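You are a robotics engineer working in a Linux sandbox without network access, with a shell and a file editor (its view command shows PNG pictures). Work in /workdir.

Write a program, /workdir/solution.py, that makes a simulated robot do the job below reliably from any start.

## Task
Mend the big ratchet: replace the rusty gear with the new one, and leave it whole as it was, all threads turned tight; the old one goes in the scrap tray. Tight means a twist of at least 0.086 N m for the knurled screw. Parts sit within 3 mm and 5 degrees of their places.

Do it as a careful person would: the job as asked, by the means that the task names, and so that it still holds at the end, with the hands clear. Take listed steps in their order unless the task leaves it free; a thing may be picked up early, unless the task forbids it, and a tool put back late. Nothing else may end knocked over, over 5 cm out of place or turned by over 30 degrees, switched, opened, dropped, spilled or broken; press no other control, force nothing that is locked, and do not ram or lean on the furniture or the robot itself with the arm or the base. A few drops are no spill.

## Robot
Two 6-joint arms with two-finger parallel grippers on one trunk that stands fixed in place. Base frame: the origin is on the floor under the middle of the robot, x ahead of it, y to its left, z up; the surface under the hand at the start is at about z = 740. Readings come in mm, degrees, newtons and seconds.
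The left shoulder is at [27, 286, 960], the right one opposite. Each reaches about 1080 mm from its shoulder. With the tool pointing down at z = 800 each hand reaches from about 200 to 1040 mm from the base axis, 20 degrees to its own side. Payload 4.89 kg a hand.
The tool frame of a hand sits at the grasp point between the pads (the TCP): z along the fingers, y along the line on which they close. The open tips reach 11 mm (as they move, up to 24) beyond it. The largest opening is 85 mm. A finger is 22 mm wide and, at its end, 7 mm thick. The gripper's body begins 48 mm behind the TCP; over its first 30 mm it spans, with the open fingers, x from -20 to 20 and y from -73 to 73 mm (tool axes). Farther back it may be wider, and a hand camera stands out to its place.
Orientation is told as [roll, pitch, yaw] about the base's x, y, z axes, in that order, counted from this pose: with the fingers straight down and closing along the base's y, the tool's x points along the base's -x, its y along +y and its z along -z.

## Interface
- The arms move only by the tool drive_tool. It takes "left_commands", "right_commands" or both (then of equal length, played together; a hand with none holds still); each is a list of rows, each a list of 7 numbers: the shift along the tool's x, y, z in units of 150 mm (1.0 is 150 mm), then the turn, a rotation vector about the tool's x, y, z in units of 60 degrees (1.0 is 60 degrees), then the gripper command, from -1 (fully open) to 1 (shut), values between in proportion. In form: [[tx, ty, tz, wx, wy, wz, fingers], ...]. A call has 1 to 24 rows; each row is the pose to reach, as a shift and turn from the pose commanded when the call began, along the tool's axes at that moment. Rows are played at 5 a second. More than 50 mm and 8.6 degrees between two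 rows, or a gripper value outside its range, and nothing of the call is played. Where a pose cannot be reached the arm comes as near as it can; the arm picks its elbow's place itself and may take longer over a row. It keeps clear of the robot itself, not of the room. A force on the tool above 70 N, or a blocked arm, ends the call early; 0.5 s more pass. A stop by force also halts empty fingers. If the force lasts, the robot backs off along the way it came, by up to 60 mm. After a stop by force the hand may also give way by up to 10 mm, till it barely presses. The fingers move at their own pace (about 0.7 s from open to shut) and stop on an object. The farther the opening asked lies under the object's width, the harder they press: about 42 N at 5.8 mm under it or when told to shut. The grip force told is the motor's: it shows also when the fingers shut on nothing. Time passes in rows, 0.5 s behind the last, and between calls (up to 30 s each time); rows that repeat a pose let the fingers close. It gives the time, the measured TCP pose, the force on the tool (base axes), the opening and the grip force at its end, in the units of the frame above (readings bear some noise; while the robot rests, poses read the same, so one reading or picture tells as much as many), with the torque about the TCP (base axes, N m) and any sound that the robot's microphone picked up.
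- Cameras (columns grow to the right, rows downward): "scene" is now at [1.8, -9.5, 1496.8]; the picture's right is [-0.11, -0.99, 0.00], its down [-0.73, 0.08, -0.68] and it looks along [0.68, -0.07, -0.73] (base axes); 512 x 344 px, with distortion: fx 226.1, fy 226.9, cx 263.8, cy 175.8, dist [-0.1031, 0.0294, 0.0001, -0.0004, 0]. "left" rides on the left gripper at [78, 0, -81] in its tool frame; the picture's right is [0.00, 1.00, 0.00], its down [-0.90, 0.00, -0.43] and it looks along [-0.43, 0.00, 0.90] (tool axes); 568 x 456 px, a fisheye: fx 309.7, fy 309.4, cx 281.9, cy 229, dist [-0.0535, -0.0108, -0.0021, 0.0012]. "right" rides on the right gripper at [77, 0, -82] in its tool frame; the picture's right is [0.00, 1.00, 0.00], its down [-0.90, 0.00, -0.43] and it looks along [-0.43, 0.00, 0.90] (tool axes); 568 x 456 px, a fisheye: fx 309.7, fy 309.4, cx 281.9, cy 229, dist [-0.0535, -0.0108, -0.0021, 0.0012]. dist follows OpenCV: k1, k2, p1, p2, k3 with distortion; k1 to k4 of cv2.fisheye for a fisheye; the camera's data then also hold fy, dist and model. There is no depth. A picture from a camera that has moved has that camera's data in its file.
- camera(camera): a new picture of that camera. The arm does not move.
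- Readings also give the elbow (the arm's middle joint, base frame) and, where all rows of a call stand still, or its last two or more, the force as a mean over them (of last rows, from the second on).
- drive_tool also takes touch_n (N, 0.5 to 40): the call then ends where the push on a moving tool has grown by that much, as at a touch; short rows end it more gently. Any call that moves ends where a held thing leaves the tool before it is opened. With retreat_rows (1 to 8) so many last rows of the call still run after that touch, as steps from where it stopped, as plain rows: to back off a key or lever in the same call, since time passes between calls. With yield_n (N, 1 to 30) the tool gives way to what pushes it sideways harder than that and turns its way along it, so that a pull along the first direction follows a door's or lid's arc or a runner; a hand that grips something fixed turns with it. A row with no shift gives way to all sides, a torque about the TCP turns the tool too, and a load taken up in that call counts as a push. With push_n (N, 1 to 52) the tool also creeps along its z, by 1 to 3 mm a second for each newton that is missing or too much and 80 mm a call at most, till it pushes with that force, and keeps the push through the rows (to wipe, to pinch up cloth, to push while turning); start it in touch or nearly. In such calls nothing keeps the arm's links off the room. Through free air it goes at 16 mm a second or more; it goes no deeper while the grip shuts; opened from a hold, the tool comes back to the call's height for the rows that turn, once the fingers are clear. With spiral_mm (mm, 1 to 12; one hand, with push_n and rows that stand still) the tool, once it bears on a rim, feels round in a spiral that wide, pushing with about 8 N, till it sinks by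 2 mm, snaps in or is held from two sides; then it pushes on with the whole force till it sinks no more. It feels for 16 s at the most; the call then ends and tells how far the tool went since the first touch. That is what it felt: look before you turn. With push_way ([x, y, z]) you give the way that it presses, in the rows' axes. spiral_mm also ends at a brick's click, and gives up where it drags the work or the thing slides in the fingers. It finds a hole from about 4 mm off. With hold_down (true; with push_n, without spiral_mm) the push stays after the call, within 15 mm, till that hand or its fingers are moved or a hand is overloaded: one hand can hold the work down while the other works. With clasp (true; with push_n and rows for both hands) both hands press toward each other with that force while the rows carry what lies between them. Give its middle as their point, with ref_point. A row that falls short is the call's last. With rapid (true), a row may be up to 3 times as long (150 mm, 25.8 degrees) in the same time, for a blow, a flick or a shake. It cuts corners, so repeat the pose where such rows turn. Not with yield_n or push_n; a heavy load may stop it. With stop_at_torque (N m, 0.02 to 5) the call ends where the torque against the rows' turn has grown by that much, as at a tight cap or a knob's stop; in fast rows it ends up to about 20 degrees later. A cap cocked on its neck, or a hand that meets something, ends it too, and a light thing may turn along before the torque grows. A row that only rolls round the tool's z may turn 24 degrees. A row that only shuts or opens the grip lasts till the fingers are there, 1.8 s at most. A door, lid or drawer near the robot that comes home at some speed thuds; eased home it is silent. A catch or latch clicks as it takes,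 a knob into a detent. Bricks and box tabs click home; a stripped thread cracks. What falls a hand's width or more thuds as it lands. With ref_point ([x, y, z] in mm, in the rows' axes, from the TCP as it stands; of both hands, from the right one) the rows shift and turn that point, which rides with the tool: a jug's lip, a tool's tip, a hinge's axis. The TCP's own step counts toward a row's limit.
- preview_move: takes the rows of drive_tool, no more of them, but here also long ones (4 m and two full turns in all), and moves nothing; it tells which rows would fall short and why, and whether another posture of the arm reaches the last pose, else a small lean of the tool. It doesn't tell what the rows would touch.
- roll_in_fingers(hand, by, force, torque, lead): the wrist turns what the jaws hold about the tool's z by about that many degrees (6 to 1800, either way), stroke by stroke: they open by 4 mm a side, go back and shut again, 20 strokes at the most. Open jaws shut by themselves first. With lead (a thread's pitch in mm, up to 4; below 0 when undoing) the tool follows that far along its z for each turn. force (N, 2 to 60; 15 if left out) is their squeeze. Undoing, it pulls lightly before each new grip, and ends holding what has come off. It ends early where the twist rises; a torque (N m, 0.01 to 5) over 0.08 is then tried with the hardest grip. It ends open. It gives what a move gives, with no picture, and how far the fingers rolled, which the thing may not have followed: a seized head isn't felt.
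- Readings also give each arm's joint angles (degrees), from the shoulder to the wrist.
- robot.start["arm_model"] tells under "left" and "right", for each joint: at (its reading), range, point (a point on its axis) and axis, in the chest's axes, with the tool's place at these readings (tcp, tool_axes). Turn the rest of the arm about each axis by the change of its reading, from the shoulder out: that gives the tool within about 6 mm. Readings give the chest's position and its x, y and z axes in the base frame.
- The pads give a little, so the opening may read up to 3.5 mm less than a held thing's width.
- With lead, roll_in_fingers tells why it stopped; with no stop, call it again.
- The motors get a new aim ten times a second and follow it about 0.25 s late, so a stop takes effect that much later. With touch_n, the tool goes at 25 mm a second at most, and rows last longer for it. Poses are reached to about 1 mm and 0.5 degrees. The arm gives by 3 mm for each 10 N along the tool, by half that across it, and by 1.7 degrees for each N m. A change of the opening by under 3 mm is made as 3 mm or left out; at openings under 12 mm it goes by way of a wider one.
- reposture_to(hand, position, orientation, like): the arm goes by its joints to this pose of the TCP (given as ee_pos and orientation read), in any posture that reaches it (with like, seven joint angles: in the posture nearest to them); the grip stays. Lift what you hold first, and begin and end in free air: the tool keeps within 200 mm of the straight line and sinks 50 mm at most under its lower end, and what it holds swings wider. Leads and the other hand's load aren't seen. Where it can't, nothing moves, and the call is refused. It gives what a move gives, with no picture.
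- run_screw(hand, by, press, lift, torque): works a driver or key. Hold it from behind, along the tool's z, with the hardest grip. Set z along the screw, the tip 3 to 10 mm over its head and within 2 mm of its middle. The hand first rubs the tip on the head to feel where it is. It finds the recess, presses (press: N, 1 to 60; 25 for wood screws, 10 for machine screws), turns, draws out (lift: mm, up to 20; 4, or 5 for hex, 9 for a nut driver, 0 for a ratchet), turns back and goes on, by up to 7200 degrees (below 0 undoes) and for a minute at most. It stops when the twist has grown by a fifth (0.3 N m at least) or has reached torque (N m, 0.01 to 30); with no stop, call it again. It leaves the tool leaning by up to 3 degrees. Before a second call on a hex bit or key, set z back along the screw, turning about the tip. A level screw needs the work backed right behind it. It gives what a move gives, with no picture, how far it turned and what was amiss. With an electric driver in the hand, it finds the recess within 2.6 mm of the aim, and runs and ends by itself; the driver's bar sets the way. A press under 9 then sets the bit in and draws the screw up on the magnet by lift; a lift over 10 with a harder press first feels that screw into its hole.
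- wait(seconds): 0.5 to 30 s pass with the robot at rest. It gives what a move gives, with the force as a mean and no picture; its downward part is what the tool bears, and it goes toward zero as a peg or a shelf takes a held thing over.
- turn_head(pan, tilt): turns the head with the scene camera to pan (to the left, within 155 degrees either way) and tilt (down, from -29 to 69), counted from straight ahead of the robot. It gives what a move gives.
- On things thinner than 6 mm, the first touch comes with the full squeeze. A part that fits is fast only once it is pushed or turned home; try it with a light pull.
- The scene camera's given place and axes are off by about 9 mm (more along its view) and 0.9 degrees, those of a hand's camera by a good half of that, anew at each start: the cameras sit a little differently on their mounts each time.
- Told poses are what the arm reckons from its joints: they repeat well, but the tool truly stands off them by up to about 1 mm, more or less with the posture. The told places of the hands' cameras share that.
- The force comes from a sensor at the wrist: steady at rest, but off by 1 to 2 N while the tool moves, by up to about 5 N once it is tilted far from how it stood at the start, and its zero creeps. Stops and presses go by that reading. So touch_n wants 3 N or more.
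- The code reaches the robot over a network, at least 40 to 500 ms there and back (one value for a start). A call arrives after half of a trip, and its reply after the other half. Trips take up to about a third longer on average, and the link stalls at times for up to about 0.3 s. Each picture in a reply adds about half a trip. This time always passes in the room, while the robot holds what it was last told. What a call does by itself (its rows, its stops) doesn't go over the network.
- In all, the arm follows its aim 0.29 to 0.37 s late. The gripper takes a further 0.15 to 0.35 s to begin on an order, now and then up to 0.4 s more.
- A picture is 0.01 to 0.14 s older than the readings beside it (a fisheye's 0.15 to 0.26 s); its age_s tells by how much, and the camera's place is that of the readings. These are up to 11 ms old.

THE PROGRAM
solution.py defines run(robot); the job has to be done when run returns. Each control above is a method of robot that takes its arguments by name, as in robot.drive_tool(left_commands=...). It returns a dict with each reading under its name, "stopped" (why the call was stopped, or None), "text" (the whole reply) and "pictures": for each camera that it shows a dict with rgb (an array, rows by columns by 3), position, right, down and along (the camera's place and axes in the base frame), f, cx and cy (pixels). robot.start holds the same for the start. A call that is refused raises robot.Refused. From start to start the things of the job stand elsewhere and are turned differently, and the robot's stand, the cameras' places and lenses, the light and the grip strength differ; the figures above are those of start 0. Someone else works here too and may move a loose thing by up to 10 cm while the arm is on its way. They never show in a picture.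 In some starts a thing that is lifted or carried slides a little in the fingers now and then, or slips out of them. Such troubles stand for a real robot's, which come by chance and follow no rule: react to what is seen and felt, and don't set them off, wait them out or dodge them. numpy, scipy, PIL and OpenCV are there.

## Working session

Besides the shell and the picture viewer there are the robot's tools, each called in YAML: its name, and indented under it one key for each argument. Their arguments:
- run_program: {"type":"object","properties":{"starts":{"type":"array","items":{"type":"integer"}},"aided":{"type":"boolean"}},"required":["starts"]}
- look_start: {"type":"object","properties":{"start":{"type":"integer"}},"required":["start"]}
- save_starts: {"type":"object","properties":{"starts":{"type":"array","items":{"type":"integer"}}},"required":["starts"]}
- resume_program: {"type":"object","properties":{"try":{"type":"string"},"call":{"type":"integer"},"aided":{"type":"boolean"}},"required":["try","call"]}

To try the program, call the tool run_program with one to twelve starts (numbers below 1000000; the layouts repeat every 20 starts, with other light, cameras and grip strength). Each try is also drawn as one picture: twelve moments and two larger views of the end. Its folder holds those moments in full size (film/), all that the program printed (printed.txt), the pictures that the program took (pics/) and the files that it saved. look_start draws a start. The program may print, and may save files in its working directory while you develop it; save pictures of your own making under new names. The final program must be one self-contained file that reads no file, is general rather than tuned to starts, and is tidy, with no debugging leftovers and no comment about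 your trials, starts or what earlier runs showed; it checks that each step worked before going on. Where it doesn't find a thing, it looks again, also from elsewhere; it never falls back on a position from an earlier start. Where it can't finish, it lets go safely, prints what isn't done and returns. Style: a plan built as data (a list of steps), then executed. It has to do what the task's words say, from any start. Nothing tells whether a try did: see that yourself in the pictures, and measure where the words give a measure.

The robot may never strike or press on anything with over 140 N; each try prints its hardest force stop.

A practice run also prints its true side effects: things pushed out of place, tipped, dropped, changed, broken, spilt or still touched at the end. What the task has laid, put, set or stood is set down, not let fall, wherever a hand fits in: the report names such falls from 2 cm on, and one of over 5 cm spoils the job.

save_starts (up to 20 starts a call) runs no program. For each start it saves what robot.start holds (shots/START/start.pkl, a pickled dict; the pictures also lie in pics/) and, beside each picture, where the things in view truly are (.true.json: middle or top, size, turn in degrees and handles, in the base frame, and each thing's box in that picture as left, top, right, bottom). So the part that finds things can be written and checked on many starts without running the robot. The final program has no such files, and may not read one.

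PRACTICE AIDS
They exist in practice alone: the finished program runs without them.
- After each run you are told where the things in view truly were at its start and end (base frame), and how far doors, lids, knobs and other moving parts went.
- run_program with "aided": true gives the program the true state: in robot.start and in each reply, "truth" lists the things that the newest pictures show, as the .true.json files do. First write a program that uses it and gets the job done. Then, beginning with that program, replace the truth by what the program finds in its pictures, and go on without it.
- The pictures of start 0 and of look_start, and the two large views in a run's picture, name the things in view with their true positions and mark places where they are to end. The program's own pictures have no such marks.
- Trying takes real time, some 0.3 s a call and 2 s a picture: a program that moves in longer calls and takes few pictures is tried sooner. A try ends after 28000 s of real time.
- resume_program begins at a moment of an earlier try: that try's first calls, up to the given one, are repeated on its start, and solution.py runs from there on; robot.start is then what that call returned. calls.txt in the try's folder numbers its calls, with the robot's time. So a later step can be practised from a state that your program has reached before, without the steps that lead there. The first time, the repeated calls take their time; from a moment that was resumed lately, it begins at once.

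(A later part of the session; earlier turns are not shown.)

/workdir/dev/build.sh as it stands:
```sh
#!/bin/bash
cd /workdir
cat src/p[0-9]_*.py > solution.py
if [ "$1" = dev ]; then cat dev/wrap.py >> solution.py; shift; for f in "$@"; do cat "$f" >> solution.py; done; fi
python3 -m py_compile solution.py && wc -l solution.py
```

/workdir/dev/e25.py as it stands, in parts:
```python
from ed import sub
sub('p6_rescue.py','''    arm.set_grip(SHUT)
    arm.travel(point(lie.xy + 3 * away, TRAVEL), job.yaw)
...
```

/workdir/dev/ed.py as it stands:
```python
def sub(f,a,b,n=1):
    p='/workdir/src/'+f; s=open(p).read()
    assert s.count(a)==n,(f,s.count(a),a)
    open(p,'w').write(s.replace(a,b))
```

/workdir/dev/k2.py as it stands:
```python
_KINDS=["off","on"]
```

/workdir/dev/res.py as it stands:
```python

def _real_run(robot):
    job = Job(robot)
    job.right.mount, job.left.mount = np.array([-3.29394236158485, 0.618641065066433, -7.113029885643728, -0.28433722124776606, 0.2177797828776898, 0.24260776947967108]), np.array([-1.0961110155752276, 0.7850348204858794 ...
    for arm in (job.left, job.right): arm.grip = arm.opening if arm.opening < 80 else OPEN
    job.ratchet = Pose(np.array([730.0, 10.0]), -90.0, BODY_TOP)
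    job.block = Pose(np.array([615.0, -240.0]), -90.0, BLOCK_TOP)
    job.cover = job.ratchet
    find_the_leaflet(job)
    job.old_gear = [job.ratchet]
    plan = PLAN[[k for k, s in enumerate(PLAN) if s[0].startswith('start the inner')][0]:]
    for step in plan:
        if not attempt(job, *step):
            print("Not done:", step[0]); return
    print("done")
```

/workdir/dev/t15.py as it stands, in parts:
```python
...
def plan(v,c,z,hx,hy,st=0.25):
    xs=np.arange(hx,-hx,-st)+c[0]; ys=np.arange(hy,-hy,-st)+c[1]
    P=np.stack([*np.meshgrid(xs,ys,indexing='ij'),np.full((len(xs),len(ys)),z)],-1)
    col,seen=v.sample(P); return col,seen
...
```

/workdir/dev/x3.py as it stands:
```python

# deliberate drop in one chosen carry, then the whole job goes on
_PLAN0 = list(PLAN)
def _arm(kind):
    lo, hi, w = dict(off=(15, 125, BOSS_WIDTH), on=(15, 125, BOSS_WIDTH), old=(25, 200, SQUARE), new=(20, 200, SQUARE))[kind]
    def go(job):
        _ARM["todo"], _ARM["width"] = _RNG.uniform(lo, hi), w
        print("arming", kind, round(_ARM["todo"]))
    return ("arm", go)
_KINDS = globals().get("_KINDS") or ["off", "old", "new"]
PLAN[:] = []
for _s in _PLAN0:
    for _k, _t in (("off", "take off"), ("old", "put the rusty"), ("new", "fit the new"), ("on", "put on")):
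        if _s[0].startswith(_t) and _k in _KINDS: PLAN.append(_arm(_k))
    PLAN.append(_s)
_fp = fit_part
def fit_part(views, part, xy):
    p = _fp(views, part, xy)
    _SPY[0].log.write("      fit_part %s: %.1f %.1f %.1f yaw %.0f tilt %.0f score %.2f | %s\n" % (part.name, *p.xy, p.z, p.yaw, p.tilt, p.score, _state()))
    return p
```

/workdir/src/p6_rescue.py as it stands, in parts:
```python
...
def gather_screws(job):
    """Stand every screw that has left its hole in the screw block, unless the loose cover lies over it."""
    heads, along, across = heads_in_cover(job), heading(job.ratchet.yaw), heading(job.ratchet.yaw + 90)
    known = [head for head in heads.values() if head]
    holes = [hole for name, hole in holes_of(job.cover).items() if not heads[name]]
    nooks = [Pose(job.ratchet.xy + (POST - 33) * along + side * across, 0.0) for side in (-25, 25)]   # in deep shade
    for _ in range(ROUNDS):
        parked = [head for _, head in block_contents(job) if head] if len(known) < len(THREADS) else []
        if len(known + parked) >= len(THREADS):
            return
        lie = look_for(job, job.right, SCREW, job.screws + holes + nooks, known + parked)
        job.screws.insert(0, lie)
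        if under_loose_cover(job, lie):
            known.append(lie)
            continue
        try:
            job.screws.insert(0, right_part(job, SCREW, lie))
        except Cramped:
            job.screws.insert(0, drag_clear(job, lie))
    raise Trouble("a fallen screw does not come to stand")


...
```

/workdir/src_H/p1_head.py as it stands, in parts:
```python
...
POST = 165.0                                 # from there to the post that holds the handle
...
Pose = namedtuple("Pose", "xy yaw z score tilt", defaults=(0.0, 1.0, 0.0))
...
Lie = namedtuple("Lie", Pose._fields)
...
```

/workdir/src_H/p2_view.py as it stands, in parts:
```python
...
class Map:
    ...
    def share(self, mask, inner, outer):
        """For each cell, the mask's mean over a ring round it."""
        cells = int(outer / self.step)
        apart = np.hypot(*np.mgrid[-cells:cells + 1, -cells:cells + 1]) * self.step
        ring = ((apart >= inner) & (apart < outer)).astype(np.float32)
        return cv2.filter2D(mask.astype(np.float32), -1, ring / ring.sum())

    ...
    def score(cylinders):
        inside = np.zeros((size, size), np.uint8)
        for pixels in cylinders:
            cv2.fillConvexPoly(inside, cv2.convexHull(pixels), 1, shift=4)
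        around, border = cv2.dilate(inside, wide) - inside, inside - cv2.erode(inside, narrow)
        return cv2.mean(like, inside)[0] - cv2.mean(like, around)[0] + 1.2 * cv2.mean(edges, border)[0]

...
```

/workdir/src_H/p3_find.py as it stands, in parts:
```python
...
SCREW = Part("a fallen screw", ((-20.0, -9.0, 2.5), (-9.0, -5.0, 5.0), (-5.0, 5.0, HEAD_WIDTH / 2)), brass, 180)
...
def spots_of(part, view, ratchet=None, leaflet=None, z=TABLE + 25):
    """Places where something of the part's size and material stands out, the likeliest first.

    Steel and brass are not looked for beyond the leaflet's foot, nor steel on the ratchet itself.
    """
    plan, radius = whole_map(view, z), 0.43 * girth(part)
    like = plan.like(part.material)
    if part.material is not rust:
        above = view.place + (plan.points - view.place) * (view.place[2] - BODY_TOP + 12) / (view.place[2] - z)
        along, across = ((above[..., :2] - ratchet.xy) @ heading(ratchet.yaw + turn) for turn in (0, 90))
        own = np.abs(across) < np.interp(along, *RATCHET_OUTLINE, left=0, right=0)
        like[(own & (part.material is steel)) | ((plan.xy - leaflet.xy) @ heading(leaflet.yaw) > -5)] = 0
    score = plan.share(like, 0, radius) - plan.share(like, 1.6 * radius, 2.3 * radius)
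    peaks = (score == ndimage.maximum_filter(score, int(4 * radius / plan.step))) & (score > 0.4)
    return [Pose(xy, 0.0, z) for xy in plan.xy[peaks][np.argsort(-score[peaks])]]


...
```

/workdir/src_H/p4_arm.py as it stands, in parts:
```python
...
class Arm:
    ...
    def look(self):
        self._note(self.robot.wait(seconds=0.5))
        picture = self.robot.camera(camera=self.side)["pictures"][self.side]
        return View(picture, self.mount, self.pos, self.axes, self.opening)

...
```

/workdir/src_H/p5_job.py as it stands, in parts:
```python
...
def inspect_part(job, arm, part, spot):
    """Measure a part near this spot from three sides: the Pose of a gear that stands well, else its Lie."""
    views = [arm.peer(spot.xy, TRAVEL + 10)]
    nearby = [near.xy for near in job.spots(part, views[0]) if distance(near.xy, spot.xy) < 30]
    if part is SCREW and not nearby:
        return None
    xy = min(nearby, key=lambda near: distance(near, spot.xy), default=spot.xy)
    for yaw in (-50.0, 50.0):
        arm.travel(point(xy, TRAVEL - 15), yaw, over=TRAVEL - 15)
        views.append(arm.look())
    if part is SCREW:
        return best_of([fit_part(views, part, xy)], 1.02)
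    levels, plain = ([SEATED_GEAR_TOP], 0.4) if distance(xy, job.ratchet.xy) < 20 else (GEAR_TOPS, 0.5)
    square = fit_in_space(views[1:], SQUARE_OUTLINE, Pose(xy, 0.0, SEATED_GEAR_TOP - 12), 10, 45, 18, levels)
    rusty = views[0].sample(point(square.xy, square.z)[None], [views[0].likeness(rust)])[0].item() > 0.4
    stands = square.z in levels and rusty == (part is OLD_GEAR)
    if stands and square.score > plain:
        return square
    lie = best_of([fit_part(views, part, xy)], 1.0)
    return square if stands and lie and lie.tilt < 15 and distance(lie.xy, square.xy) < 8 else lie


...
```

View /workdir/pics/m.png

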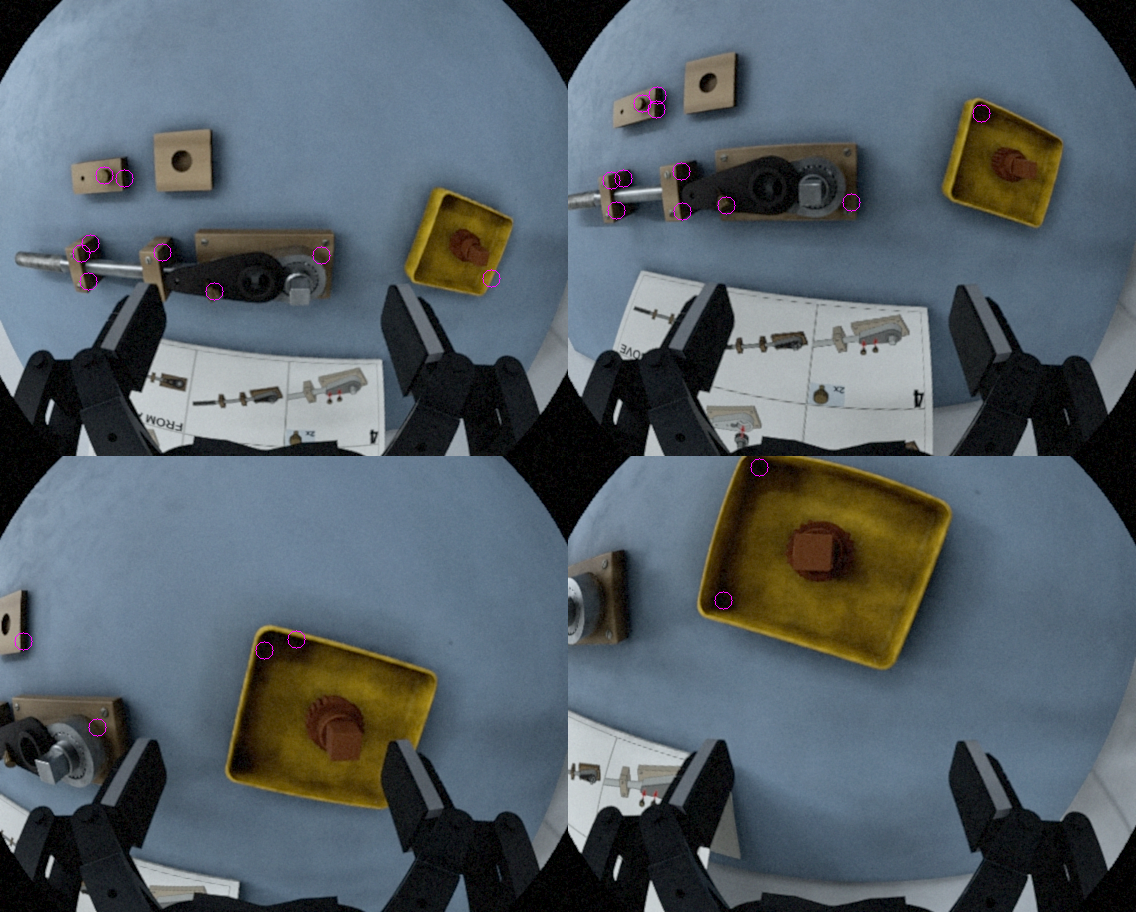

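```bash
cd /workdir/dev; cat ed.py; python3 - <<'E'
from ed import sub
sub('p3_find.py','''    Steel and brass are not looked for beyond the leaflet's foot, nor steel on the ratchet itself.
''','''    Steel and brass are not looked for beyond the leaflet's foot, nor steel on the ratchet, nor brass at the tray.
''')
sub('p3_find.py','''    return [Pose(xy, 0.0, z) for xy in plan.xy[peaks][np.argsort(-score[peaks])]]
''','''    if part.material is brass:
        peaks &= plan.share(plan.tray, 0, 40) < 0.15
    return [Pose(plan.xy[peaks][k], 0.0, z, score[peaks][k]) for k in np.argsort(-score[peaks])]
''')
sub('p5_job.py','''    """Measure a part near this spot from three sides: the Pose of a gear that stands well, else its Lie."""
''','''    """Measure a part near this spot from three sides: the Pose of a gear that stands well, else its Lie.

    A doubtful spot (with a score under 1) is passed over if no screw stands out there at the first look.
    """
''')
sub('p5_job.py','''    if part is SCREW and not nearby:
''','''    if part is SCREW and spot.score < 1 and not nearby:
''')
sub('p6_rescue.py','''    nooks = [Pose(job.ratchet.xy + (POST - 33) * along + side * across, 0.0) for side in (-25, 25)]   # in deep shade
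''','''    nooks = [Pose(job.ratchet.xy + (POST - 33) * along + side * across, 0.0, score=0.0) for side in (-25, 25)]
''')
E
diff -r ../src ../src_H; sed -n '/^def gather_screws/,/^def standing/p' ../src/p6_rescue.py | head -8; python3 mkres.py 053_start101 351 "put on"; cat res.py; ./build.sh dev dev/st.py dev/res.py; sed -n '348,353p' ../runs/053_start101/calls.txt
```

```text
def sub(f,a,b,n=1):
    p='/workdir/src/'+f; s=open(p).read()
    assert s.count(a)==n,(f,s.count(a),a)
    open(p,'w').write(s.replace(a,b))
diff -r ../src/p3_find.py ../src_H/p3_find.py
61c61
<     Steel and brass are not looked for beyond the leaflet's foot, nor steel on the ratchet, nor brass at the tray.
---
>     Steel and brass are not looked for beyond the leaflet's foot, nor steel on the ratchet itself.
72,74c72
<     if part.material is brass:
<         peaks &= plan.share(plan.tray, 0, 40) < 0.15
<     return [Pose(plan.xy[peaks][k], 0.0, z, score[peaks][k]) for k in np.argsort(-score[peaks])]
---
>     return [Pose(xy, 0.0, z) for xy in plan.xy[peaks][np.argsort(-score[peaks])]]
diff -r ../src/p5_job.py ../src_H/p5_job.py
74,77c74
<     """Measure a part near this spot from three sides: the Pose of a gear that stands well, else its Lie.
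< 
<     A doubtful spot (with a score under 1) is passed over if no screw stands out there at the first look.
<     """
---
>     """Measure a part near this spot from three sides: the Pose of a gear that stands well, else its Lie."""
80c77
<     if part is SCREW and spot.score < 1 and not nearby:
---
>     if part is SCREW and not nearby:
diff -r ../src/p6_rescue.py ../src_H/p6_rescue.py
142c142
<     nooks = [Pose(job.ratchet.xy + (POST - 33) * along + side * across, 0.0, score=0.0) for side in (-25, 25)]
---
>     nooks = [Pose(job.ratchet.xy + (POST - 33) * along + side * across, 0.0) for side in (-25, 25)]   # in deep shade
def gather_screws(job):
    """Stand every screw that has left its hole in the screw block, unless the loose cover lies over it."""
    heads, along, across = heads_in_cover(job), heading(job.ratchet.yaw), heading(job.ratchet.yaw + 90)
    known = [head for head in heads.values() if head]
    holes = [hole for name, hole in holes_of(job.cover).items() if not heads[name]]
    nooks = [Pose(job.ratchet.xy + (POST - 33) * along + side * across, 0.0, score=0.0) for side in (-25, 25)]
    for _ in range(ROUNDS):
        parked = [head for _, head in block_contents(job) if head] if len(known) < len(THREADS) else []

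def _real_run(robot):
    job = Job(robot)
    job.right.mount, job.left.mount = np.array([3.8536747599854233, 0.622891199228307, 6.124543800021281, -0.5723988696286596, 0.029462780843494317, -0.46905285674300784]), np.array([1.5987775754687057, 6.597914471738143, -6.889166365584585, 0.21581272042584734, 0.7631441379810555, -0.04599254958080398])
    for arm in (job.left, job.right): arm.grip = arm.opening if arm.opening < 80 else OPEN
    job.ratchet = Pose(np.array([680.0, -40.0]), -90.0, BODY_TOP)
    job.block = Pose(np.array([565.0, -289.0]), -90.0, BLOCK_TOP)
    job.cover = job.ratchet
    find_the_leaflet(job)
    job.old_gear = [job.ratchet]
    plan = PLAN[[k for k, s in enumerate(PLAN) if s[0].startswith('put on')][0]:]
    for step in plan:
        if not attempt(job, *step):
            print("Not done:", step[0]); return
    print("done")
1440 solution.py
348 561.1 s wait
349 562.5 s drive_tool
350 563.5 s drive_tool
351 564.9 s drive_tool
352 566.4 s drive_tool
353 567.6 s wait
```

resume_program:
  try: "053_start101"
  call: 351
  aided: true

```text
start 101: the program ran to its end; ended at 1185 s after 367 calls; force stops 0; side effects: none; picture: runs/054_start101/film.png
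truly, at the start (base frame, mm): new gear middle [755.0, -177.0, 771.0], turned 87.0 degrees; ratchet cover middle [680.0, -77.0, 797.0], turned -90.0 degrees; knurled screw middle [680.0, -93.0, 796.0], turned -90.0 degrees; knurled screw middle [680.0, -130.0, 796.0], turned -90.0 degrees; rusty gear middle [680.0, -40.0, 794.0], turned -90.0 degrees; scrap top [654.0, 181.0, 744.0], turned -104.0 degrees; screw block middle [565.0, -290.0, 750.0], turned -90.0 degrees; gear block middle [555.0, -170.0, 746.0], turned -90.0 degrees; scrap tray middle [654.0, 181.0, 756.0], turned -104.0 degrees; leaflet middle [920.0, -123.0, 873.0], turned -96.0 degrees
truly, at the end (base frame, mm): new gear middle [680.0, -40.0, 795.0], turned 90.0 degrees; ratchet cover middle [680.0, -77.0, 797.0], turned -90.0 degrees; knurled screw middle [680.0, -93.0, 796.0], turned -53.0 degrees; knurled screw middle [680.0, -130.0, 796.0], turned 93.0 degrees; rusty gear middle [653.0, 182.0, 775.0], turned -90.0 degrees; scrap top [654.0, 181.0, 744.0], turned -104.0 degrees; screw block middle [565.0, -289.0, 750.0], turned -90.0 degrees; gear block middle [555.0, -170.0, 746.0], turned -90.0 degrees; scrap tray middle [654.0, 181.0, 756.0], turned -104.0 degrees
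Trying to put on the cover: the cover does not sit right
done
calls 367
```

```bash
cd /workdir/dev; python3 lg.py 054_start101 0 400 '!!!|fit_part|set_in|fit_in_space n151' | cut -c1-200 | head -40; cp -r ../src ../src_I; ./build.sh dev dev/drop.py dev/k2.py dev/x3.py
```

```text
      fit fit_in_space n151: 676.82 -82.39 yaw -85.59 z 789.1 score 0.41
      fit fit_in_space n151: 676.67 -82.61 yaw -85.72 z 790.0 score 0.40
      fit_part a fallen screw: 691.7 -128.2 804.7 yaw 39 tilt 63 score 1.25 | [screw1 686 -132 801 y-5 t61] [screw2 564 -268 761 y101 t0]
      fit_part a fallen screw: 692.0 -128.2 804.0 yaw 39 tilt 63 score 1.21 | [screw1 686 -132 801 y-5 t61] [screw2 564 -268 761 y101 t0]
53 put_down>set_in r 18{touch_n: 5.0} p[526.2,22.8,768.3] o-0,0,-90 F-1,-0,1 op16.8/36.9 TOUCH [screw1 526 29 748 y-132 t62]
      fit_part a fallen screw: 528.2 19.0 748.6 yaw -90 tilt 88 score 1.50 | [screw1 528 26 749 y180 t90] [screw2 564 -268 761 y101 t0]
86 put_down>set_in r 18{touch_n: 5.0} p[550.4,-312.0,785.9] o0,-35,0 F-0,-0,1 op16.8/36.8 TOUCH [screw1 565 -312 764 y-39 t2]
      fit fit_in_space n151: 676.52 -82.81 yaw -85.52 z 789.3 score 0.43
      fit fit_in_space n151: 676.37 -83.04 yaw -85.52 z 790.0 score 0.42
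106 carry_cover>set_in r 12{touch_n: 5.0} p[681.4,-133.3,819.9] o-0,0,-90 F-1,-1,-2 op38.4/36.3 TOUCH [cover 681 -170 800 y-90 t2]
      fit fit_in_space n151: 680.69 -134.14 yaw -89.06 z 792.2 score 0.49
      fit fit_in_space n151: 681.29 -133.61 yaw -89.18 z 790.0 score 0.42
124 carry_cover>set_in r 23{touch_n: 5.0} p[679.9,-39.6,829.9] o0,-0,0 F-1,-0,-3 op38.9/36.9 TOUCH [new gear 680 -40 795 y91 t0] [cover 680 -76 810 y-91 t2]
125 carry_cover>set_in r 3{push_n: 6.0,push_way: [0.0017453283658983088,-0.001745325707611866,0.9999969538288952],spiral_mm: 3.0} p[678.5,-39.9,817.9] o-0,-1,4 F1,-0,2 op38.9/36.4  [new gear 680 -40 7
      fit fit_in_space n151: 678.88 -39.67 yaw -86.03 z 789.8 score 0.50
      fit fit_in_space n151: 678.80 -39.74 yaw -86.03 z 790.0 score 0.50
!!! Trying to put on the cover: the cover does not sit right
      fit fit_in_space n151: 678.97 -39.62 yaw -86.07 z 789.3 score 0.51
      fit fit_in_space n151: 678.82 -39.77 yaw -86.11 z 790.0 score 0.50
      fit fit_in_space n151: 678.77 -39.58 yaw -85.99 z 789.5 score 0.51
      fit fit_in_space n151: 678.70 -39.73 yaw -86.03 z 790.0 score 0.51
165 carry_cover>set_in r 23{touch_n: 5.0} p[681.3,-39.5,853.3] o0,0,0 F-2,-0,-2 op38.9/36.1 TOUCH [cover 682 -76 832 y-90 t0]
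166 carry_cover>set_in r 3{push_n: 6.0,push_way: [8.470329472543003e-22,-0.00523596383141958,0.9999862922474269],spiral_mm: 3.0} p[679.6,-39.8,817.9] o0,-0,0 F-2,0,-2 op38.9/36.2  (riit sank and bears
      fit fit_in_space n151: 680.39 -39.24 yaw -90.03 z 789.3 score 0.56
      fit fit_in_space n151: 680.17 -39.39 yaw -89.94 z 790.0 score 0.55
199 fetch_screw>set_in r 18{touch_n: 5.0} p[680.0,-93.1,825.8] o-0,-0,162 F-2,-0,1 op16.8/36.9 TOUCH [cover 680 -77 797 y-90 t0] [screw1 680 -93 802 y118 t0]
230 fetch_screw>set_in r 18{touch_n: 5.0} p[680.0,-129.8,826.7] o-0,0,162 F-2,-0,1 op16.8/37.3 TOUCH [screw2 680 -130 802 y-98 t0]
!!! done
!!! calls 367
1469 solution.py
```

run_program:
  starts: [104,105,106,110,112,114,116,117,118,119]
  aided: true

```text
start 104: the program ran to its end; ended at 837 s after 453 calls; force stops 0; side effects: none; picture: runs/055_start104/film.png
truly, at the start (base frame, mm): new gear middle [579.0, -32.0, 771.0], turned 129.0 degrees; ratchet cover middle [680.0, -77.0, 797.0], turned -90.0 degrees; knurled screw middle [680.0, -93.0, 796.0], turned -90.0 degrees; knurled screw middle [680.0, -130.0, 796.0], turned -90.0 degrees; rusty gear middle [680.0, -40.0, 794.0], turned -90.0 degrees; scrap top [698.0, 127.0, 744.0], turned -92.0 degrees; screw block middle [565.0, -290.0, 750.0], turned -90.0 degrees; scrap tray middle [698.0, 127.0, 756.0], turned -92.0 degrees; gear block middle [555.0, -170.0, 746.0], turned -90.0 degrees; leaflet middle [921.0, -196.0, 873.0], turned -90.0 degrees
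truly, at the end (base frame, mm): new gear middle [680.0, -40.0, 795.0], turned 90.0 degrees; ratchet cover middle [680.0, -77.0, 797.0], turned -90.0 degrees; knurled screw middle [680.0, -93.0, 796.0], turned -167.0 degrees; knurled screw middle [680.0, -130.0, 796.0], turned -131.0 degrees; rusty gear middle [698.0, 127.0, 775.0], turned -90.0 degrees; scrap top [698.0, 127.0, 744.0], turned -92.0 degrees; screw block middle [565.0, -290.0, 750.0], turned -90.0 degrees; gear block middle [555.0, -170.0, 746.0], turned -90.0 degrees; scrap tray middle [698.0, 127.0, 756.0], turned -92.0 degrees
arming off 37
DROP of width 38.6 at [679.9 -39.9 859.7]
Trying to take off the cover: it slipped out of the fingers
arming on 26
DROP of width 38.6 at [ 679.5 -133.9  859.9]
Trying to put on the cover: it slipped out of the fingers
The ratchet is mended, and the rusty gear is in the scrap tray.
calls 453

start 105: the program ran to its end; ended at 965 s after 606 calls; force stops 0; side effects: none; picture: runs/055_start105/film.png
truly, at the start (base frame, mm): new gear middle [711.0, -86.0, 771.0], turned 60.0 degrees; ratchet cover middle [630.0, -27.0, 797.0], turned -90.0 degrees; knurled screw middle [630.0, -43.0, 796.0], turned -90.0 degrees; knurled screw middle [630.0, -80.0, 796.0], turned -90.0 degrees; rusty gear middle [630.0, 10.0, 794.0], turned -90.0 degrees; scrap top [691.0, 235.0, 744.0], turned -94.0 degrees; scrap tray middle [691.0, 235.0, 756.0], turned -94.0 degrees; screw block middle [515.0, -240.0, 750.0], turned -90.0 degrees; leaflet middle [860.0, -102.0, 873.0], turned -91.0 degrees; gear block middle [505.0, -120.0, 746.0], turned -90.0 degrees
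truly, at the end (base frame, mm): new gear middle [630.0, 11.0, 795.0], turned 90.0 degrees; ratchet cover middle [630.0, -26.0, 797.0], turned -90.0 degrees; knurled screw middle [630.0, -43.0, 796.0], turned -151.0 degrees; knurled screw middle [630.0, -80.0, 796.0], turned 4.0 degrees; rusty gear middle [692.0, 234.0, 775.0], turned -90.0 degrees; scrap top [691.0, 235.0, 744.0], turned -94.0 degrees; screw block middle [515.0, -240.0, 750.0], turned -90.0 degrees; scrap tray middle [691.0, 235.0, 756.0], turned -94.0 degrees; gear block middle [505.0, -120.0, 746.0], turned -90.0 degrees
arming off 70
DROP of width 38.6 at [630.9 -60.7 860.4]
Trying to take off the cover: it slipped out of the fingers
arming on 58
DROP of width 38.6 at [630.5 -37.6 860.2]
Trying to put on the cover: it slipped out of the fingers
The ratchet is mended, and the rusty gear is in the scrap tray.
calls 606

start 106: the program ran to its end; ended at 2577 s after 2113 calls; force stops 0; side effects: none; picture: runs/055_start106/film.png
truly, at the start (base frame, mm): new gear middle [709.0, -50.0, 771.0], turned -128.0 degrees; ratchet cover middle [630.0, 73.0, 797.0], turned -90.0 degrees; knurled screw middle [630.0, 57.0, 796.0], turned -90.0 degrees; knurled screw middle [630.0, 20.0, 796.0], turned -90.0 degrees; rusty gear middle [630.0, 110.0, 794.0], turned -90.0 degrees; scrap top [642.0, 264.0, 744.0], turned -94.0 degrees; scrap tray middle [642.0, 264.0, 756.0], turned -94.0 degrees; screw block middle [515.0, -140.0, 750.0], turned -90.0 degrees; gear block middle [505.0, -20.0, 746.0], turned -90.0 degrees; leaflet middle [879.0, 30.0, 873.0], turned -92.0 degrees
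truly, at the end (base frame, mm): new gear middle [630.0, 110.0, 795.0], turned -90.0 degrees; ratchet cover middle [630.0, 74.0, 797.0], turned -90.0 degrees; knurled screw middle [630.0, 57.0, 801.0], turned 80.0 degrees; knurled screw middle [639.0, -29.0, 749.0], turned -12.0 degrees; rusty gear middle [643.0, 266.0, 775.0], turned -90.0 degrees; scrap top [642.0, 264.0, 744.0], turned -94.0 degrees; scrap tray middle [642.0, 264.0, 756.0], turned -94.0 degrees; gear block middle [505.0, -20.0, 746.0], turned -90.0 degrees; leaflet middle [879.0, 30.0, 873.0], turned -92.0 degrees; screw block middle [515.0, -140.0, 750.0], turned -90.0 degrees
arming off 20
DROP of width 38.6 at [630.9 111.1 839.7]
Trying to take off the cover: it slipped out of the fingers
arming on 125
DROP of width 38.6 at [629.7 110.6 860.2]
Trying to put on the cover: it slipped out of the fingers
Trying to gather the screws: a fallen screw is nowhere to be seen
Trying to gather the screws: a fallen screw is nowhere to be seen
Trying to start the outer screw: a fallen screw is nowhere to be seen
Trying to start the outer screw: a fallen screw is nowhere to be seen
Trying to start the outer screw: a fallen screw is nowhere to be seen
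Trying to start the outer screw: a fallen screw is nowhere to be seen
Trying to start the outer screw: a fallen screw is nowhere to be seen
Trying to start the outer screw: a fallen screw is nowhere to be seen
Not done: start the outer screw; tighten the outer screw; tighten the inner screw; square up the new gear; look the ratchet over
calls 2113

start 110: the program ran to its end; ended at 1299 s after 655 calls; force stops 0; side effects: none; picture: runs/055_start110/film.png
truly, at the start (base frame, mm): new gear middle [714.0, -142.0, 771.0], turned -35.0 degrees; ratchet cover middle [630.0, -77.0, 797.0], turned -90.0 degrees; knurled screw middle [630.0, -93.0, 796.0], turned -90.0 degrees; knurled screw middle [630.0, -130.0, 796.0], turned -90.0 degrees; rusty gear middle [630.0, -40.0, 794.0], turned -90.0 degrees; scrap top [655.0, 191.0, 744.0], turned -125.0 degrees; screw block middle [515.0, -290.0, 750.0], turned -90.0 degrees; scrap tray middle [655.0, 191.0, 756.0], turned -125.0 degrees; gear block middle [505.0, -170.0, 746.0], turned -90.0 degrees; leaflet middle [886.0, -139.0, 873.0], turned -91.0 degrees
truly, at the end (base frame, mm): new gear middle [630.0, -40.0, 794.0], turned 0.0 degrees; ratchet cover middle [630.0, -77.0, 797.0], turned -90.0 degrees; knurled screw middle [630.0, -93.0, 796.0], turned -170.0 degrees; knurled screw middle [630.0, -130.0, 796.0], turned -60.0 degrees; rusty gear middle [655.0, 193.0, 775.0], turned -90.0 degrees; scrap top [655.0, 191.0, 744.0], turned -125.0 degrees; screw block middle [515.0, -290.0, 750.0], turned -90.0 degrees; gear block middle [505.0, -170.0, 746.0], turned -90.0 degrees; scrap tray middle [655.0, 191.0, 756.0], turned -125.0 degrees
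arming off 119
DROP of width 38.6 at [ 629.5 -133.2  860.1]
Trying to take off the cover: it slipped out of the fingers
arming on 47
DROP of width 38.6 at [630.6 -88.  859.6]
Trying to put on the cover: it slipped out of the fingers
The ratchet is mended, and the rusty gear is in the scrap tray.
calls 655

start 112: the program ran to its end; ended at 741 s after 454 calls; force stops 0; side effects: none; picture: runs/055_start112/film.png
truly, at the start (base frame, mm): new gear middle [512.0, -26.0, 771.0], turned -171.0 degrees; ratchet cover middle [730.0, -27.0, 797.0], turned -90.0 degrees; knurled screw middle [730.0, -43.0, 796.0], turned -90.0 degrees; knurled screw middle [730.0, -80.0, 796.0], turned -90.0 degrees; rusty gear middle [730.0, 10.0, 794.0], turned -90.0 degrees; scrap top [745.0, 234.0, 744.0], turned -53.0 degrees; scrap tray middle [745.0, 234.0, 756.0], turned -53.0 degrees; screw block middle [615.0, -240.0, 750.0], turned -90.0 degrees; gear block middle [605.0, -120.0, 746.0], turned -90.0 degrees
truly, at the end (base frame, mm): new gear middle [730.0, 10.0, 795.0], turned -180.0 degrees; ratchet cover middle [730.0, -27.0, 797.0], turned -90.0 degrees; knurled screw middle [730.0, -43.0, 796.0], turned -167.0 degrees; knurled screw middle [730.0, -80.0, 796.0], turned -161.0 degrees; rusty gear middle [745.0, 235.0, 775.0], turned -90.0 degrees; scrap top [745.0, 234.0, 744.0], turned -53.0 degrees; screw block middle [615.0, -240.0, 750.0], turned -90.0 degrees; scrap tray middle [745.0, 234.0, 756.0], turned -53.0 degrees; gear block middle [605.0, -120.0, 746.0], turned -90.0 degrees
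arming off 35
DROP of width 38.6 at [730.6  10.6 859.3]
Trying to take off the cover: it slipped out of the fingers
arming on 17
DROP of width 38.6 at [731.8 -83.4 839.8]
Trying to put on the cover: it slipped out of the fingers
The ratchet is mended, and the rusty gear is in the scrap tray.
calls 454

start 114: the program ran to its end; ended at 2850 s after 1965 calls; force stops 0; side effects: none; picture: runs/055_start114/film.png
truly, at the start (base frame, mm): new gear middle [761.0, 5.0, 771.0], turned 55.0 degrees; ratchet cover middle [680.0, 73.0, 797.0], turned -90.0 degrees; knurled screw middle [680.0, 57.0, 796.0], turned -90.0 degrees; knurled screw middle [680.0, 20.0, 796.0], turned -90.0 degrees; rusty gear middle [680.0, 110.0, 794.0], turned -90.0 degrees; scrap top [651.0, 303.0, 744.0], turned -112.0 degrees; screw block middle [565.0, -140.0, 750.0], turned -90.0 degrees; scrap tray middle [651.0, 303.0, 756.0], turned -112.0 degrees; gear block middle [555.0, -20.0, 746.0], turned -90.0 degrees
truly, at the end (base frame, mm): new gear middle [680.0, 111.0, 795.0], turned 91.0 degrees; ratchet cover middle [680.0, 74.0, 797.0], turned -90.0 degrees; knurled screw middle [680.0, 57.0, 801.0], turned 113.0 degrees; knurled screw middle [665.0, -20.0, 749.0], turned 80.0 degrees; rusty gear middle [651.0, 304.0, 775.0], turned -90.0 degrees; scrap top [651.0, 303.0, 744.0], turned -112.0 degrees; gear block middle [555.0, -20.0, 746.0], turned -90.0 degrees; screw block middle [565.0, -140.0, 750.0], turned -90.0 degrees; leaflet middle [922.0, 6.0, 873.0], turned -91.0 degrees; scrap tray middle [651.0, 303.0, 756.0], turned -112.0 degrees
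arming off 41
DROP of width 38.6 at [679.6  64.  859.9]
Trying to take off the cover: it slipped out of the fingers
arming on 23
Trying to gather the screws: a fallen screw is nowhere to be seen
Trying to gather the screws: a fallen screw is nowhere to be seen
DROP of width 38.6 at [679.8  13.2 859.6]
Trying to put on the cover: it slipped out of the fingers
Trying to gather the screws: a fallen screw is nowhere to be seen
Trying to gather the screws: a fallen screw is nowhere to be seen
Trying to start the outer screw: the fingers met something on their way down
Trying to start the outer screw: the fingers met something on their way down
Trying to start the outer screw: the fingers met something on their way down
Trying to start the outer screw: the fingers met something on their way down
Trying to start the outer screw: the fingers met something on their way down
Trying to start the outer screw: the fingers met something on their way down
Not done: start the outer screw; tighten the outer screw; tighten the inner screw; square up the new gear; look the ratchet over
calls 1965

start 116: the program ran to its end; ended at 2286 s after 1692 calls; force stops 0; side effects: none; picture: runs/055_start116/film.png
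truly, at the start (base frame, mm): new gear middle [598.0, 14.0, 771.0], turned 7.0 degrees; ratchet cover middle [780.0, -27.0, 797.0], turned -90.0 degrees; knurled screw middle [780.0, -43.0, 796.0], turned -90.0 degrees; knurled screw middle [780.0, -80.0, 796.0], turned -90.0 degrees; rusty gear middle [780.0, 10.0, 794.0], turned -90.0 degrees; scrap top [688.0, 188.0, 744.0], turned -71.0 degrees; scrap tray middle [688.0, 188.0, 756.0], turned -71.0 degrees; screw block middle [665.0, -240.0, 750.0], turned -90.0 degrees; gear block middle [655.0, -120.0, 746.0], turned -90.0 degrees
truly, at the end (base frame, mm): new gear middle [780.0, 10.0, 794.0], turned 1.0 degrees; ratchet cover middle [780.0, -27.0, 797.0], turned -90.0 degrees; knurled screw middle [780.0, -43.0, 796.0], turned -158.0 degrees; knurled screw middle [780.0, -80.0, 796.0], turned 103.0 degrees; rusty gear middle [689.0, 189.0, 775.0], turned -90.0 degrees; scrap top [688.0, 188.0, 744.0], turned -71.0 degrees; screw block middle [664.0, -241.0, 750.0], turned -90.0 degrees; scrap tray middle [688.0, 188.0, 756.0], turned -71.0 degrees; gear block middle [655.0, -120.0, 746.0], turned -90.0 degrees
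arming off 88
DROP of width 38.6 at [780.2 -59.9 859.9]
Trying to take off the cover: it slipped out of the fingers
Trying to gather the screws: the screw block is nowhere to be seen
Trying to gather the screws: the screw block is nowhere to be seen
arming on 36
Trying to gather the screws: a fallen screw is nowhere to be seen
Trying to gather the screws: a fallen screw is nowhere to be seen
DROP of width 38.6 at [779.8 -82.2 832.6]
Trying to put on the cover: it slipped out of the fingers
Trying to gather the screws: a fallen screw is nowhere to be seen
Trying to gather the screws: a fallen screw is nowhere to be seen
The ratchet is mended, and the rusty gear is in the scrap tray.
calls 1692

start 117: the program ran to its end; ended at 8383 s after 4756 calls; force stops 0; side effects: ra nest was pushed out of place; picture: runs/055_start117/film.png
truly, at the start (base frame, mm): new gear middle [662.0, -10.0, 771.0], turned 135.0 degrees; ratchet cover middle [780.0, -127.0, 797.0], turned -90.0 degrees; knurled screw middle [780.0, -143.0, 796.0], turned -90.0 degrees; knurled screw middle [780.0, -180.0, 796.0], turned -90.0 degrees; rusty gear middle [780.0, -90.0, 794.0], turned -90.0 degrees; scrap top [895.0, 107.0, 744.0], turned -74.0 degrees; screw block middle [665.0, -340.0, 750.0], turned -90.0 degrees; gear block middle [655.0, -220.0, 746.0], turned -90.0 degrees; leaflet middle [1006.0, -252.0, 873.0], turned -95.0 degrees; scrap tray middle [895.0, 107.0, 756.0], turned -74.0 degrees
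truly, at the end (base frame, mm): new gear middle [780.0, -89.0, 794.0], turned 92.0 degrees; ratchet cover middle [780.0, -126.0, 797.0], turned -89.0 degrees; knurled screw middle [780.0, -143.0, 801.0], turned 89.0 degrees; knurled screw middle [774.0, -222.0, 748.0], turned 56.0 degrees; rusty gear middle [893.0, 107.0, 775.0], turned -90.0 degrees; scrap top [895.0, 107.0, 744.0], turned -74.0 degrees; screw block middle [665.0, -340.0, 750.0], turned -90.0 degrees; leaflet middle [1006.0, -252.0, 873.0], turned -95.0 degrees; scrap tray middle [895.0, 107.0, 756.0], turned -74.0 degrees; gear block middle [376.0, -204.0, 746.0], turned -90.0 degrees
arming off 81
DROP of width 38.6 at [ 780.4 -160.5  860.5]
Trying to take off the cover: it slipped out of the fingers
arming on 59
Trying to gather the screws: a fallen screw does not come to stand
Trying to gather the screws: a fallen screw does not come to stand
DROP of width 38.6 at [ 781.1 -138.3  860.2]
Trying to put on the cover: it slipped out of the fingers
Trying to gather the screws: a fallen screw does not come to stand
Trying to gather the screws: a fallen screw does not come to stand
Trying to start the outer screw: the fingers met something on their way down
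Trying to start the outer screw: the fingers met something on their way down
Trying to start the outer screw: the fingers met something on their way down
Trying to start the outer screw: the fingers met something on their way down
Trying to start the outer screw: the fingers met something on their way down
Trying to start the outer screw: the fingers met something on their way down
Not done: start the outer screw; tighten the outer screw; tighten the inner screw; square up the new gear; look the ratchet over
calls 4756

start 118: the program ran to its end; ended at 1100 s after 658 calls; force stops 0; side effects: none; picture: runs/055_start118/film.png
truly, at the start (base frame, mm): new gear middle [809.0, 4.0, 771.0], turned 55.0 degrees; ratchet cover middle [730.0, -27.0, 797.0], turned -90.0 degrees; knurled screw middle [730.0, -43.0, 796.0], turned -90.0 degrees; knurled screw middle [730.0, -80.0, 796.0], turned -90.0 degrees; rusty gear middle [730.0, 10.0, 794.0], turned -90.0 degrees; scrap top [661.0, 157.0, 744.0], turned -100.0 degrees; screw block middle [615.0, -240.0, 750.0], turned -90.0 degrees; gear block middle [605.0, -120.0, 746.0], turned -90.0 degrees; scrap tray middle [661.0, 157.0, 756.0], turned -100.0 degrees
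truly, at the end (base frame, mm): new gear middle [730.0, 10.0, 795.0], turned 90.0 degrees; ratchet cover middle [730.0, -27.0, 797.0], turned -89.0 degrees; knurled screw middle [730.0, -43.0, 796.0], turned -165.0 degrees; knurled screw middle [730.0, -80.0, 796.0], turned -57.0 degrees; rusty gear middle [662.0, 158.0, 775.0], turned -90.0 degrees; scrap top [661.0, 157.0, 744.0], turned -100.0 degrees; screw block middle [615.0, -239.0, 750.0], turned -90.0 degrees; scrap tray middle [661.0, 157.0, 756.0], turned -100.0 degrees; gear block middle [605.0, -120.0, 746.0], turned -90.0 degrees
arming off 94
DROP of width 38.6 at [729.4 -83.1 860.3]
Trying to take off the cover: it slipped out of the fingers
Trying to gather the screws: something is in the way of the seat
Trying to gather the screws: something is in the way of the seat
arming on 83
DROP of width 38.6 at [730.7 -13.3 859.6]
Trying to put on the cover: it slipped out of the fingers
The ratchet is mended, and the rusty gear is in the scrap tray.
calls 658

start 119: the program ran to its end; ended at 1219 s after 705 calls; force stops 0; side effects: none; picture: runs/055_start119/film.png
truly, at the start (base frame, mm): new gear middle [567.0, 46.0, 771.0], turned -144.0 degrees; ratchet cover middle [730.0, 23.0, 797.0], turned -90.0 degrees; knurled screw middle [730.0, 7.0, 796.0], turned -90.0 degrees; knurled screw middle [730.0, -30.0, 796.0], turned -90.0 degrees; rusty gear middle [730.0, 60.0, 794.0], turned -90.0 degrees; scrap top [626.0, 275.0, 744.0], turned -85.0 degrees; screw block middle [615.0, -190.0, 750.0], turned -90.0 degrees; gear block middle [605.0, -70.0, 746.0], turned -90.0 degrees; scrap tray middle [626.0, 275.0, 756.0], turned -85.0 degrees
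truly, at the end (base frame, mm): new gear middle [730.0, 60.0, 795.0], turned -179.0 degrees; ratchet cover middle [729.0, 23.0, 797.0], turned -90.0 degrees; knurled screw middle [730.0, 7.0, 796.0], turned -160.0 degrees; knurled screw middle [730.0, -30.0, 796.0], turned 101.0 degrees; rusty gear middle [626.0, 276.0, 775.0], turned -90.0 degrees; scrap top [626.0, 275.0, 744.0], turned -85.0 degrees; scrap tray middle [626.0, 275.0, 756.0], turned -85.0 degrees; screw block middle [615.0, -190.0, 750.0], turned -90.0 degrees; gear block middle [605.0, -70.0, 746.0], turned -90.0 degrees
arming off 34
DROP of width 38.6 at [730.2  60.9 859.8]
Trying to take off the cover: it slipped out of the fingers
Trying to fit the new gear: something is in the way of the seat
arming on 43
DROP of width 38.6 at [729.6 -33.7 860.2]
Trying to put on the cover: it slipped out of the fingers
Trying to put on the cover: it slipped out of the fingers
The ratchet is mended, and the rusty gear is in the scrap tray.
calls 705
```

```bash
cd /workdir/dev; for s in 106 114 117; do echo == $s; grep -h "fit_part a fallen" ../runs/055_start$s/log.txt | awk '{printf "%.0f %.0f %.0f t%s %s | %s %s %s | %s %s %s\n",$5,$6,$7,$11,$13,$16,$17,$18,$22,$23,$24}' > /tmp/f$s.txt; wc -l < /tmp/f$s.txt; awk '$5>0.97' /tmp/f$s.txt | head -22; done; python3 lg.py 055_start114 1850 1900 | grep -v camera | cut -c1-170 | head -16
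```

```text
== 106
103
631 58 810 t12 1.11 | gear 630 110 | [ratchet cover 630
630 57 810 t4 1.11 | gear 630 110 | [ratchet cover 630
631 57 810 t17 1.18 | gear 630 110 | [ratchet cover 630
631 58 810 t17 1.13 | gear 630 110 | [ratchet cover 630
630 58 810 t9 1.13 | gear 630 110 | [ratchet cover 630
631 58 810 t20 1.09 | gear 630 110 | [ratchet cover 630
630 58 811 t18 1.22 | gear 630 110 | [ratchet cover 630
630 58 811 t4 1.10 | gear 630 110 | [ratchet cover 630
631 57 810 t7 1.14 | gear 630 110 | [ratchet cover 630
630 57 810 t4 1.20 | gear 630 110 | [ratchet cover 630
630 57 810 t17 1.15 | gear 630 110 | [ratchet cover 630
631 58 811 t28 1.16 | gear 630 110 | [ratchet cover 630
631 58 810 t17 1.12 | gear 630 110 | [ratchet cover 630
630 57 810 t1 1.14 | gear 630 110 | [ratchet cover 630
631 57 809 t13 1.07 | gear 630 110 | [ratchet cover 630
630 57 809 t9 1.20 | gear 630 110 | [ratchet cover 630
630 58 809 t6 1.13 | gear 630 110 | [ratchet cover 630
631 58 810 t9 1.16 | gear 630 110 | [ratchet cover 630
630 58 810 t1 1.19 | gear 630 110 | [ratchet cover 630
630 57 810 t12 1.22 | gear 630 110 | [ratchet cover 630
630 57 810 t4 1.07 | gear 630 110 | [ratchet cover 630
631 57 809 t3 1.09 | gear 630 110 | [ratchet cover 630
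== 114
71
671 -20 750 t78 1.01 | gear 761 5 | [ratchet cover 679
671 -21 750 t73 1.04 | gear 761 5 | [ratchet cover 679
671 -22 750 t80 1.10 | gear 761 5 | [ratchet cover 679
680 -39 809 t5 1.42 | gear 680 110 | [ratchet cover 681
680 -39 808 t4 1.47 | gear 680 110 | [ratchet cover 681
680 -39 809 t7 1.48 | gear 680 110 | [ratchet cover 681
680 -39 808 t9 1.45 | gear 680 110 | [ratchet cover 681
680 -39 809 t6 1.44 | gear 680 110 | [ratchet cover 681
680 -39 808 t5 1.43 | gear 680 110 | [ratchet cover 681
680 -39 808 t7 1.47 | gear 680 110 | [ratchet cover 681
679 -39 813 t115 1.21 | gear 680 110 | [ratchet cover 681
680 -39 808 t6 1.44 | gear 680 110 | [ratchet cover 681
680 -39 808 t7 1.37 | gear 680 110 | [ratchet cover 681
680 -39 808 t7 1.48 | gear 680 110 | [ratchet cover 681
680 -39 808 t9 1.45 | gear 680 110 | [ratchet cover 681
660 -39 808 t11 1.40 | gear 680 110 | [ratchet cover 666
660 -39 808 t8 1.46 | gear 680 110 | [ratchet cover 666
660 -39 809 t6 1.44 | gear 680 110 | [ratchet cover 666
660 -39 809 t10 1.44 | gear 680 110 | [ratchet cover 666
660 -39 808 t23 1.39 | gear 680 110 | [ratchet cover 666
660 -39 809 t6 1.43 | gear 680 110 | [ratchet cover 666
660 -39 809 t9 1.45 | gear 680 110 | [ratchet cover 666
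== 117
114
770 -221 746 t178 1.10 | gear 662 -10 | [ratchet cover 780
770 -220 746 t175 1.10 | gear 662 -10 | [ratchet cover 780
782 -239 809 t6 1.22 | gear 780 -90 | [ratchet cover 782
782 -239 809 t2 1.20 | gear 780 -90 | [ratchet cover 782
655 -216 754 t51 1.16 | gear 780 -90 | [ratchet cover 782
658 -217 750 t141 1.10 | gear 780 -90 | [ratchet cover 782
635 -217 755 t50 1.16 | gear 780 -90 | [ratchet cover 782
639 -218 750 t143 1.12 | gear 780 -90 | [ratchet cover 782
630 -218 751 t144 1.07 | gear 780 -90 | [ratchet cover 782
627 -218 750 t141 1.09 | gear 780 -90 | [ratchet cover 782
604 -216 754 t52 1.13 | gear 780 -90 | [ratchet cover 782
607 -217 750 t143 1.14 | gear 780 -90 | [ratchet cover 782
587 -218 750 t132 1.13 | gear 780 -90 | [ratchet cover 782
586 -218 750 t132 1.06 | gear 780 -90 | [ratchet cover 782
564 -217 754 t56 1.13 | gear 780 -90 | [ratchet cover 782
567 -218 750 t133 1.11 | gear 780 -90 | [ratchet cover 782
541 -217 754 t52 1.12 | gear 780 -90 | [ratchet cover 782
544 -218 750 t141 1.12 | gear 780 -90 | [ratchet cover 782
519 -218 750 t140 1.15 | gear 780 -90 | [ratchet cover 782
520 -218 750 t142 1.06 | gear 780 -90 | [ratchet cover 782
504 -221 750 t146 1.00 | gear 780 -90 | [ratchet cover 782
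503 -220 750 t132 1.07 | gear 780 -90 | [ratchet cover 782
1852 right_part>pick_up r 7 p[677.3,-14.8,874.5] o0,-0,32 F1,-0,-1 op36.7/0.0
1853 pick_up>reach_down r 1 p[676.3,-15.8,869.4] o0,-0,32 F1,-0,-0 op36.7/0.0
1854 pick_up>reach_down r 21{touch_n: 8.0} p[676.6,-14.8,817.2] o0,-0,32 F2,-1,1 op36.7/0.2 TOUCH 
1857 right_part>pick_up r 10 p[674.4,-29.1,875.3] o0,-0,-48 F1,0,-1 op36.7/0.1
1858 pick_up>reach_down r 1 p[675.5,-27.9,870.4] o0,-0,-48 F1,-0,-1 op36.7/0.2
1859 pick_up>reach_down r 22{touch_n: 8.0} p[675.1,-27.9,816.3] o-0,-0,-48 F1,-1,0 op36.7/0.3 TOUCH 
1862 right_part>pick_up r 8 p[660.4,-21.6,875.2] o-0,-35,-0 F2,-2,-2 op30.7/0.0
1863 pick_up>reach_down r 1 p[661.5,-20.7,870.7] o-0,-35,0 F1,-2,-1 op30.7/0.0
1864 pick_up>reach_down r 21{touch_n: 8.0} p[661.5,-19.9,812.3] o-0,-35,0 F2,-2,-1 op30.7/0.3 TOUCH 
1867 gather_screws>drag_clear r 5 p[667.8,-21.7,875.4] o0,-0,0 F1,-1,-1 op0.0/33.3
1868 drag_clear>reach_down r 1 p[668.4,-20.6,870.2] o0,0,0 F1,-1,-0 op0.0/32.9
1869 drag_clear>reach_down r 18{touch_n: 8.0} p[668.0,-20.7,808.4] o0,0,0 F1,-0,0 op0.0/32.5 TOUCH 
!!! Trying to start the outer screw: the fingers met something on their way down
1873 peer>look_from r 2 p[713.7,38.9,874.5] o0,15,0 F2,0,-0 op85.2/0.0
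      fit find_head n26: 679.32 57.38 yaw 0.00 z 811.0 score 0.46
      fit find_head n26: 677.44 18.06 yaw 0.00 z 811.0 score 0.31
```

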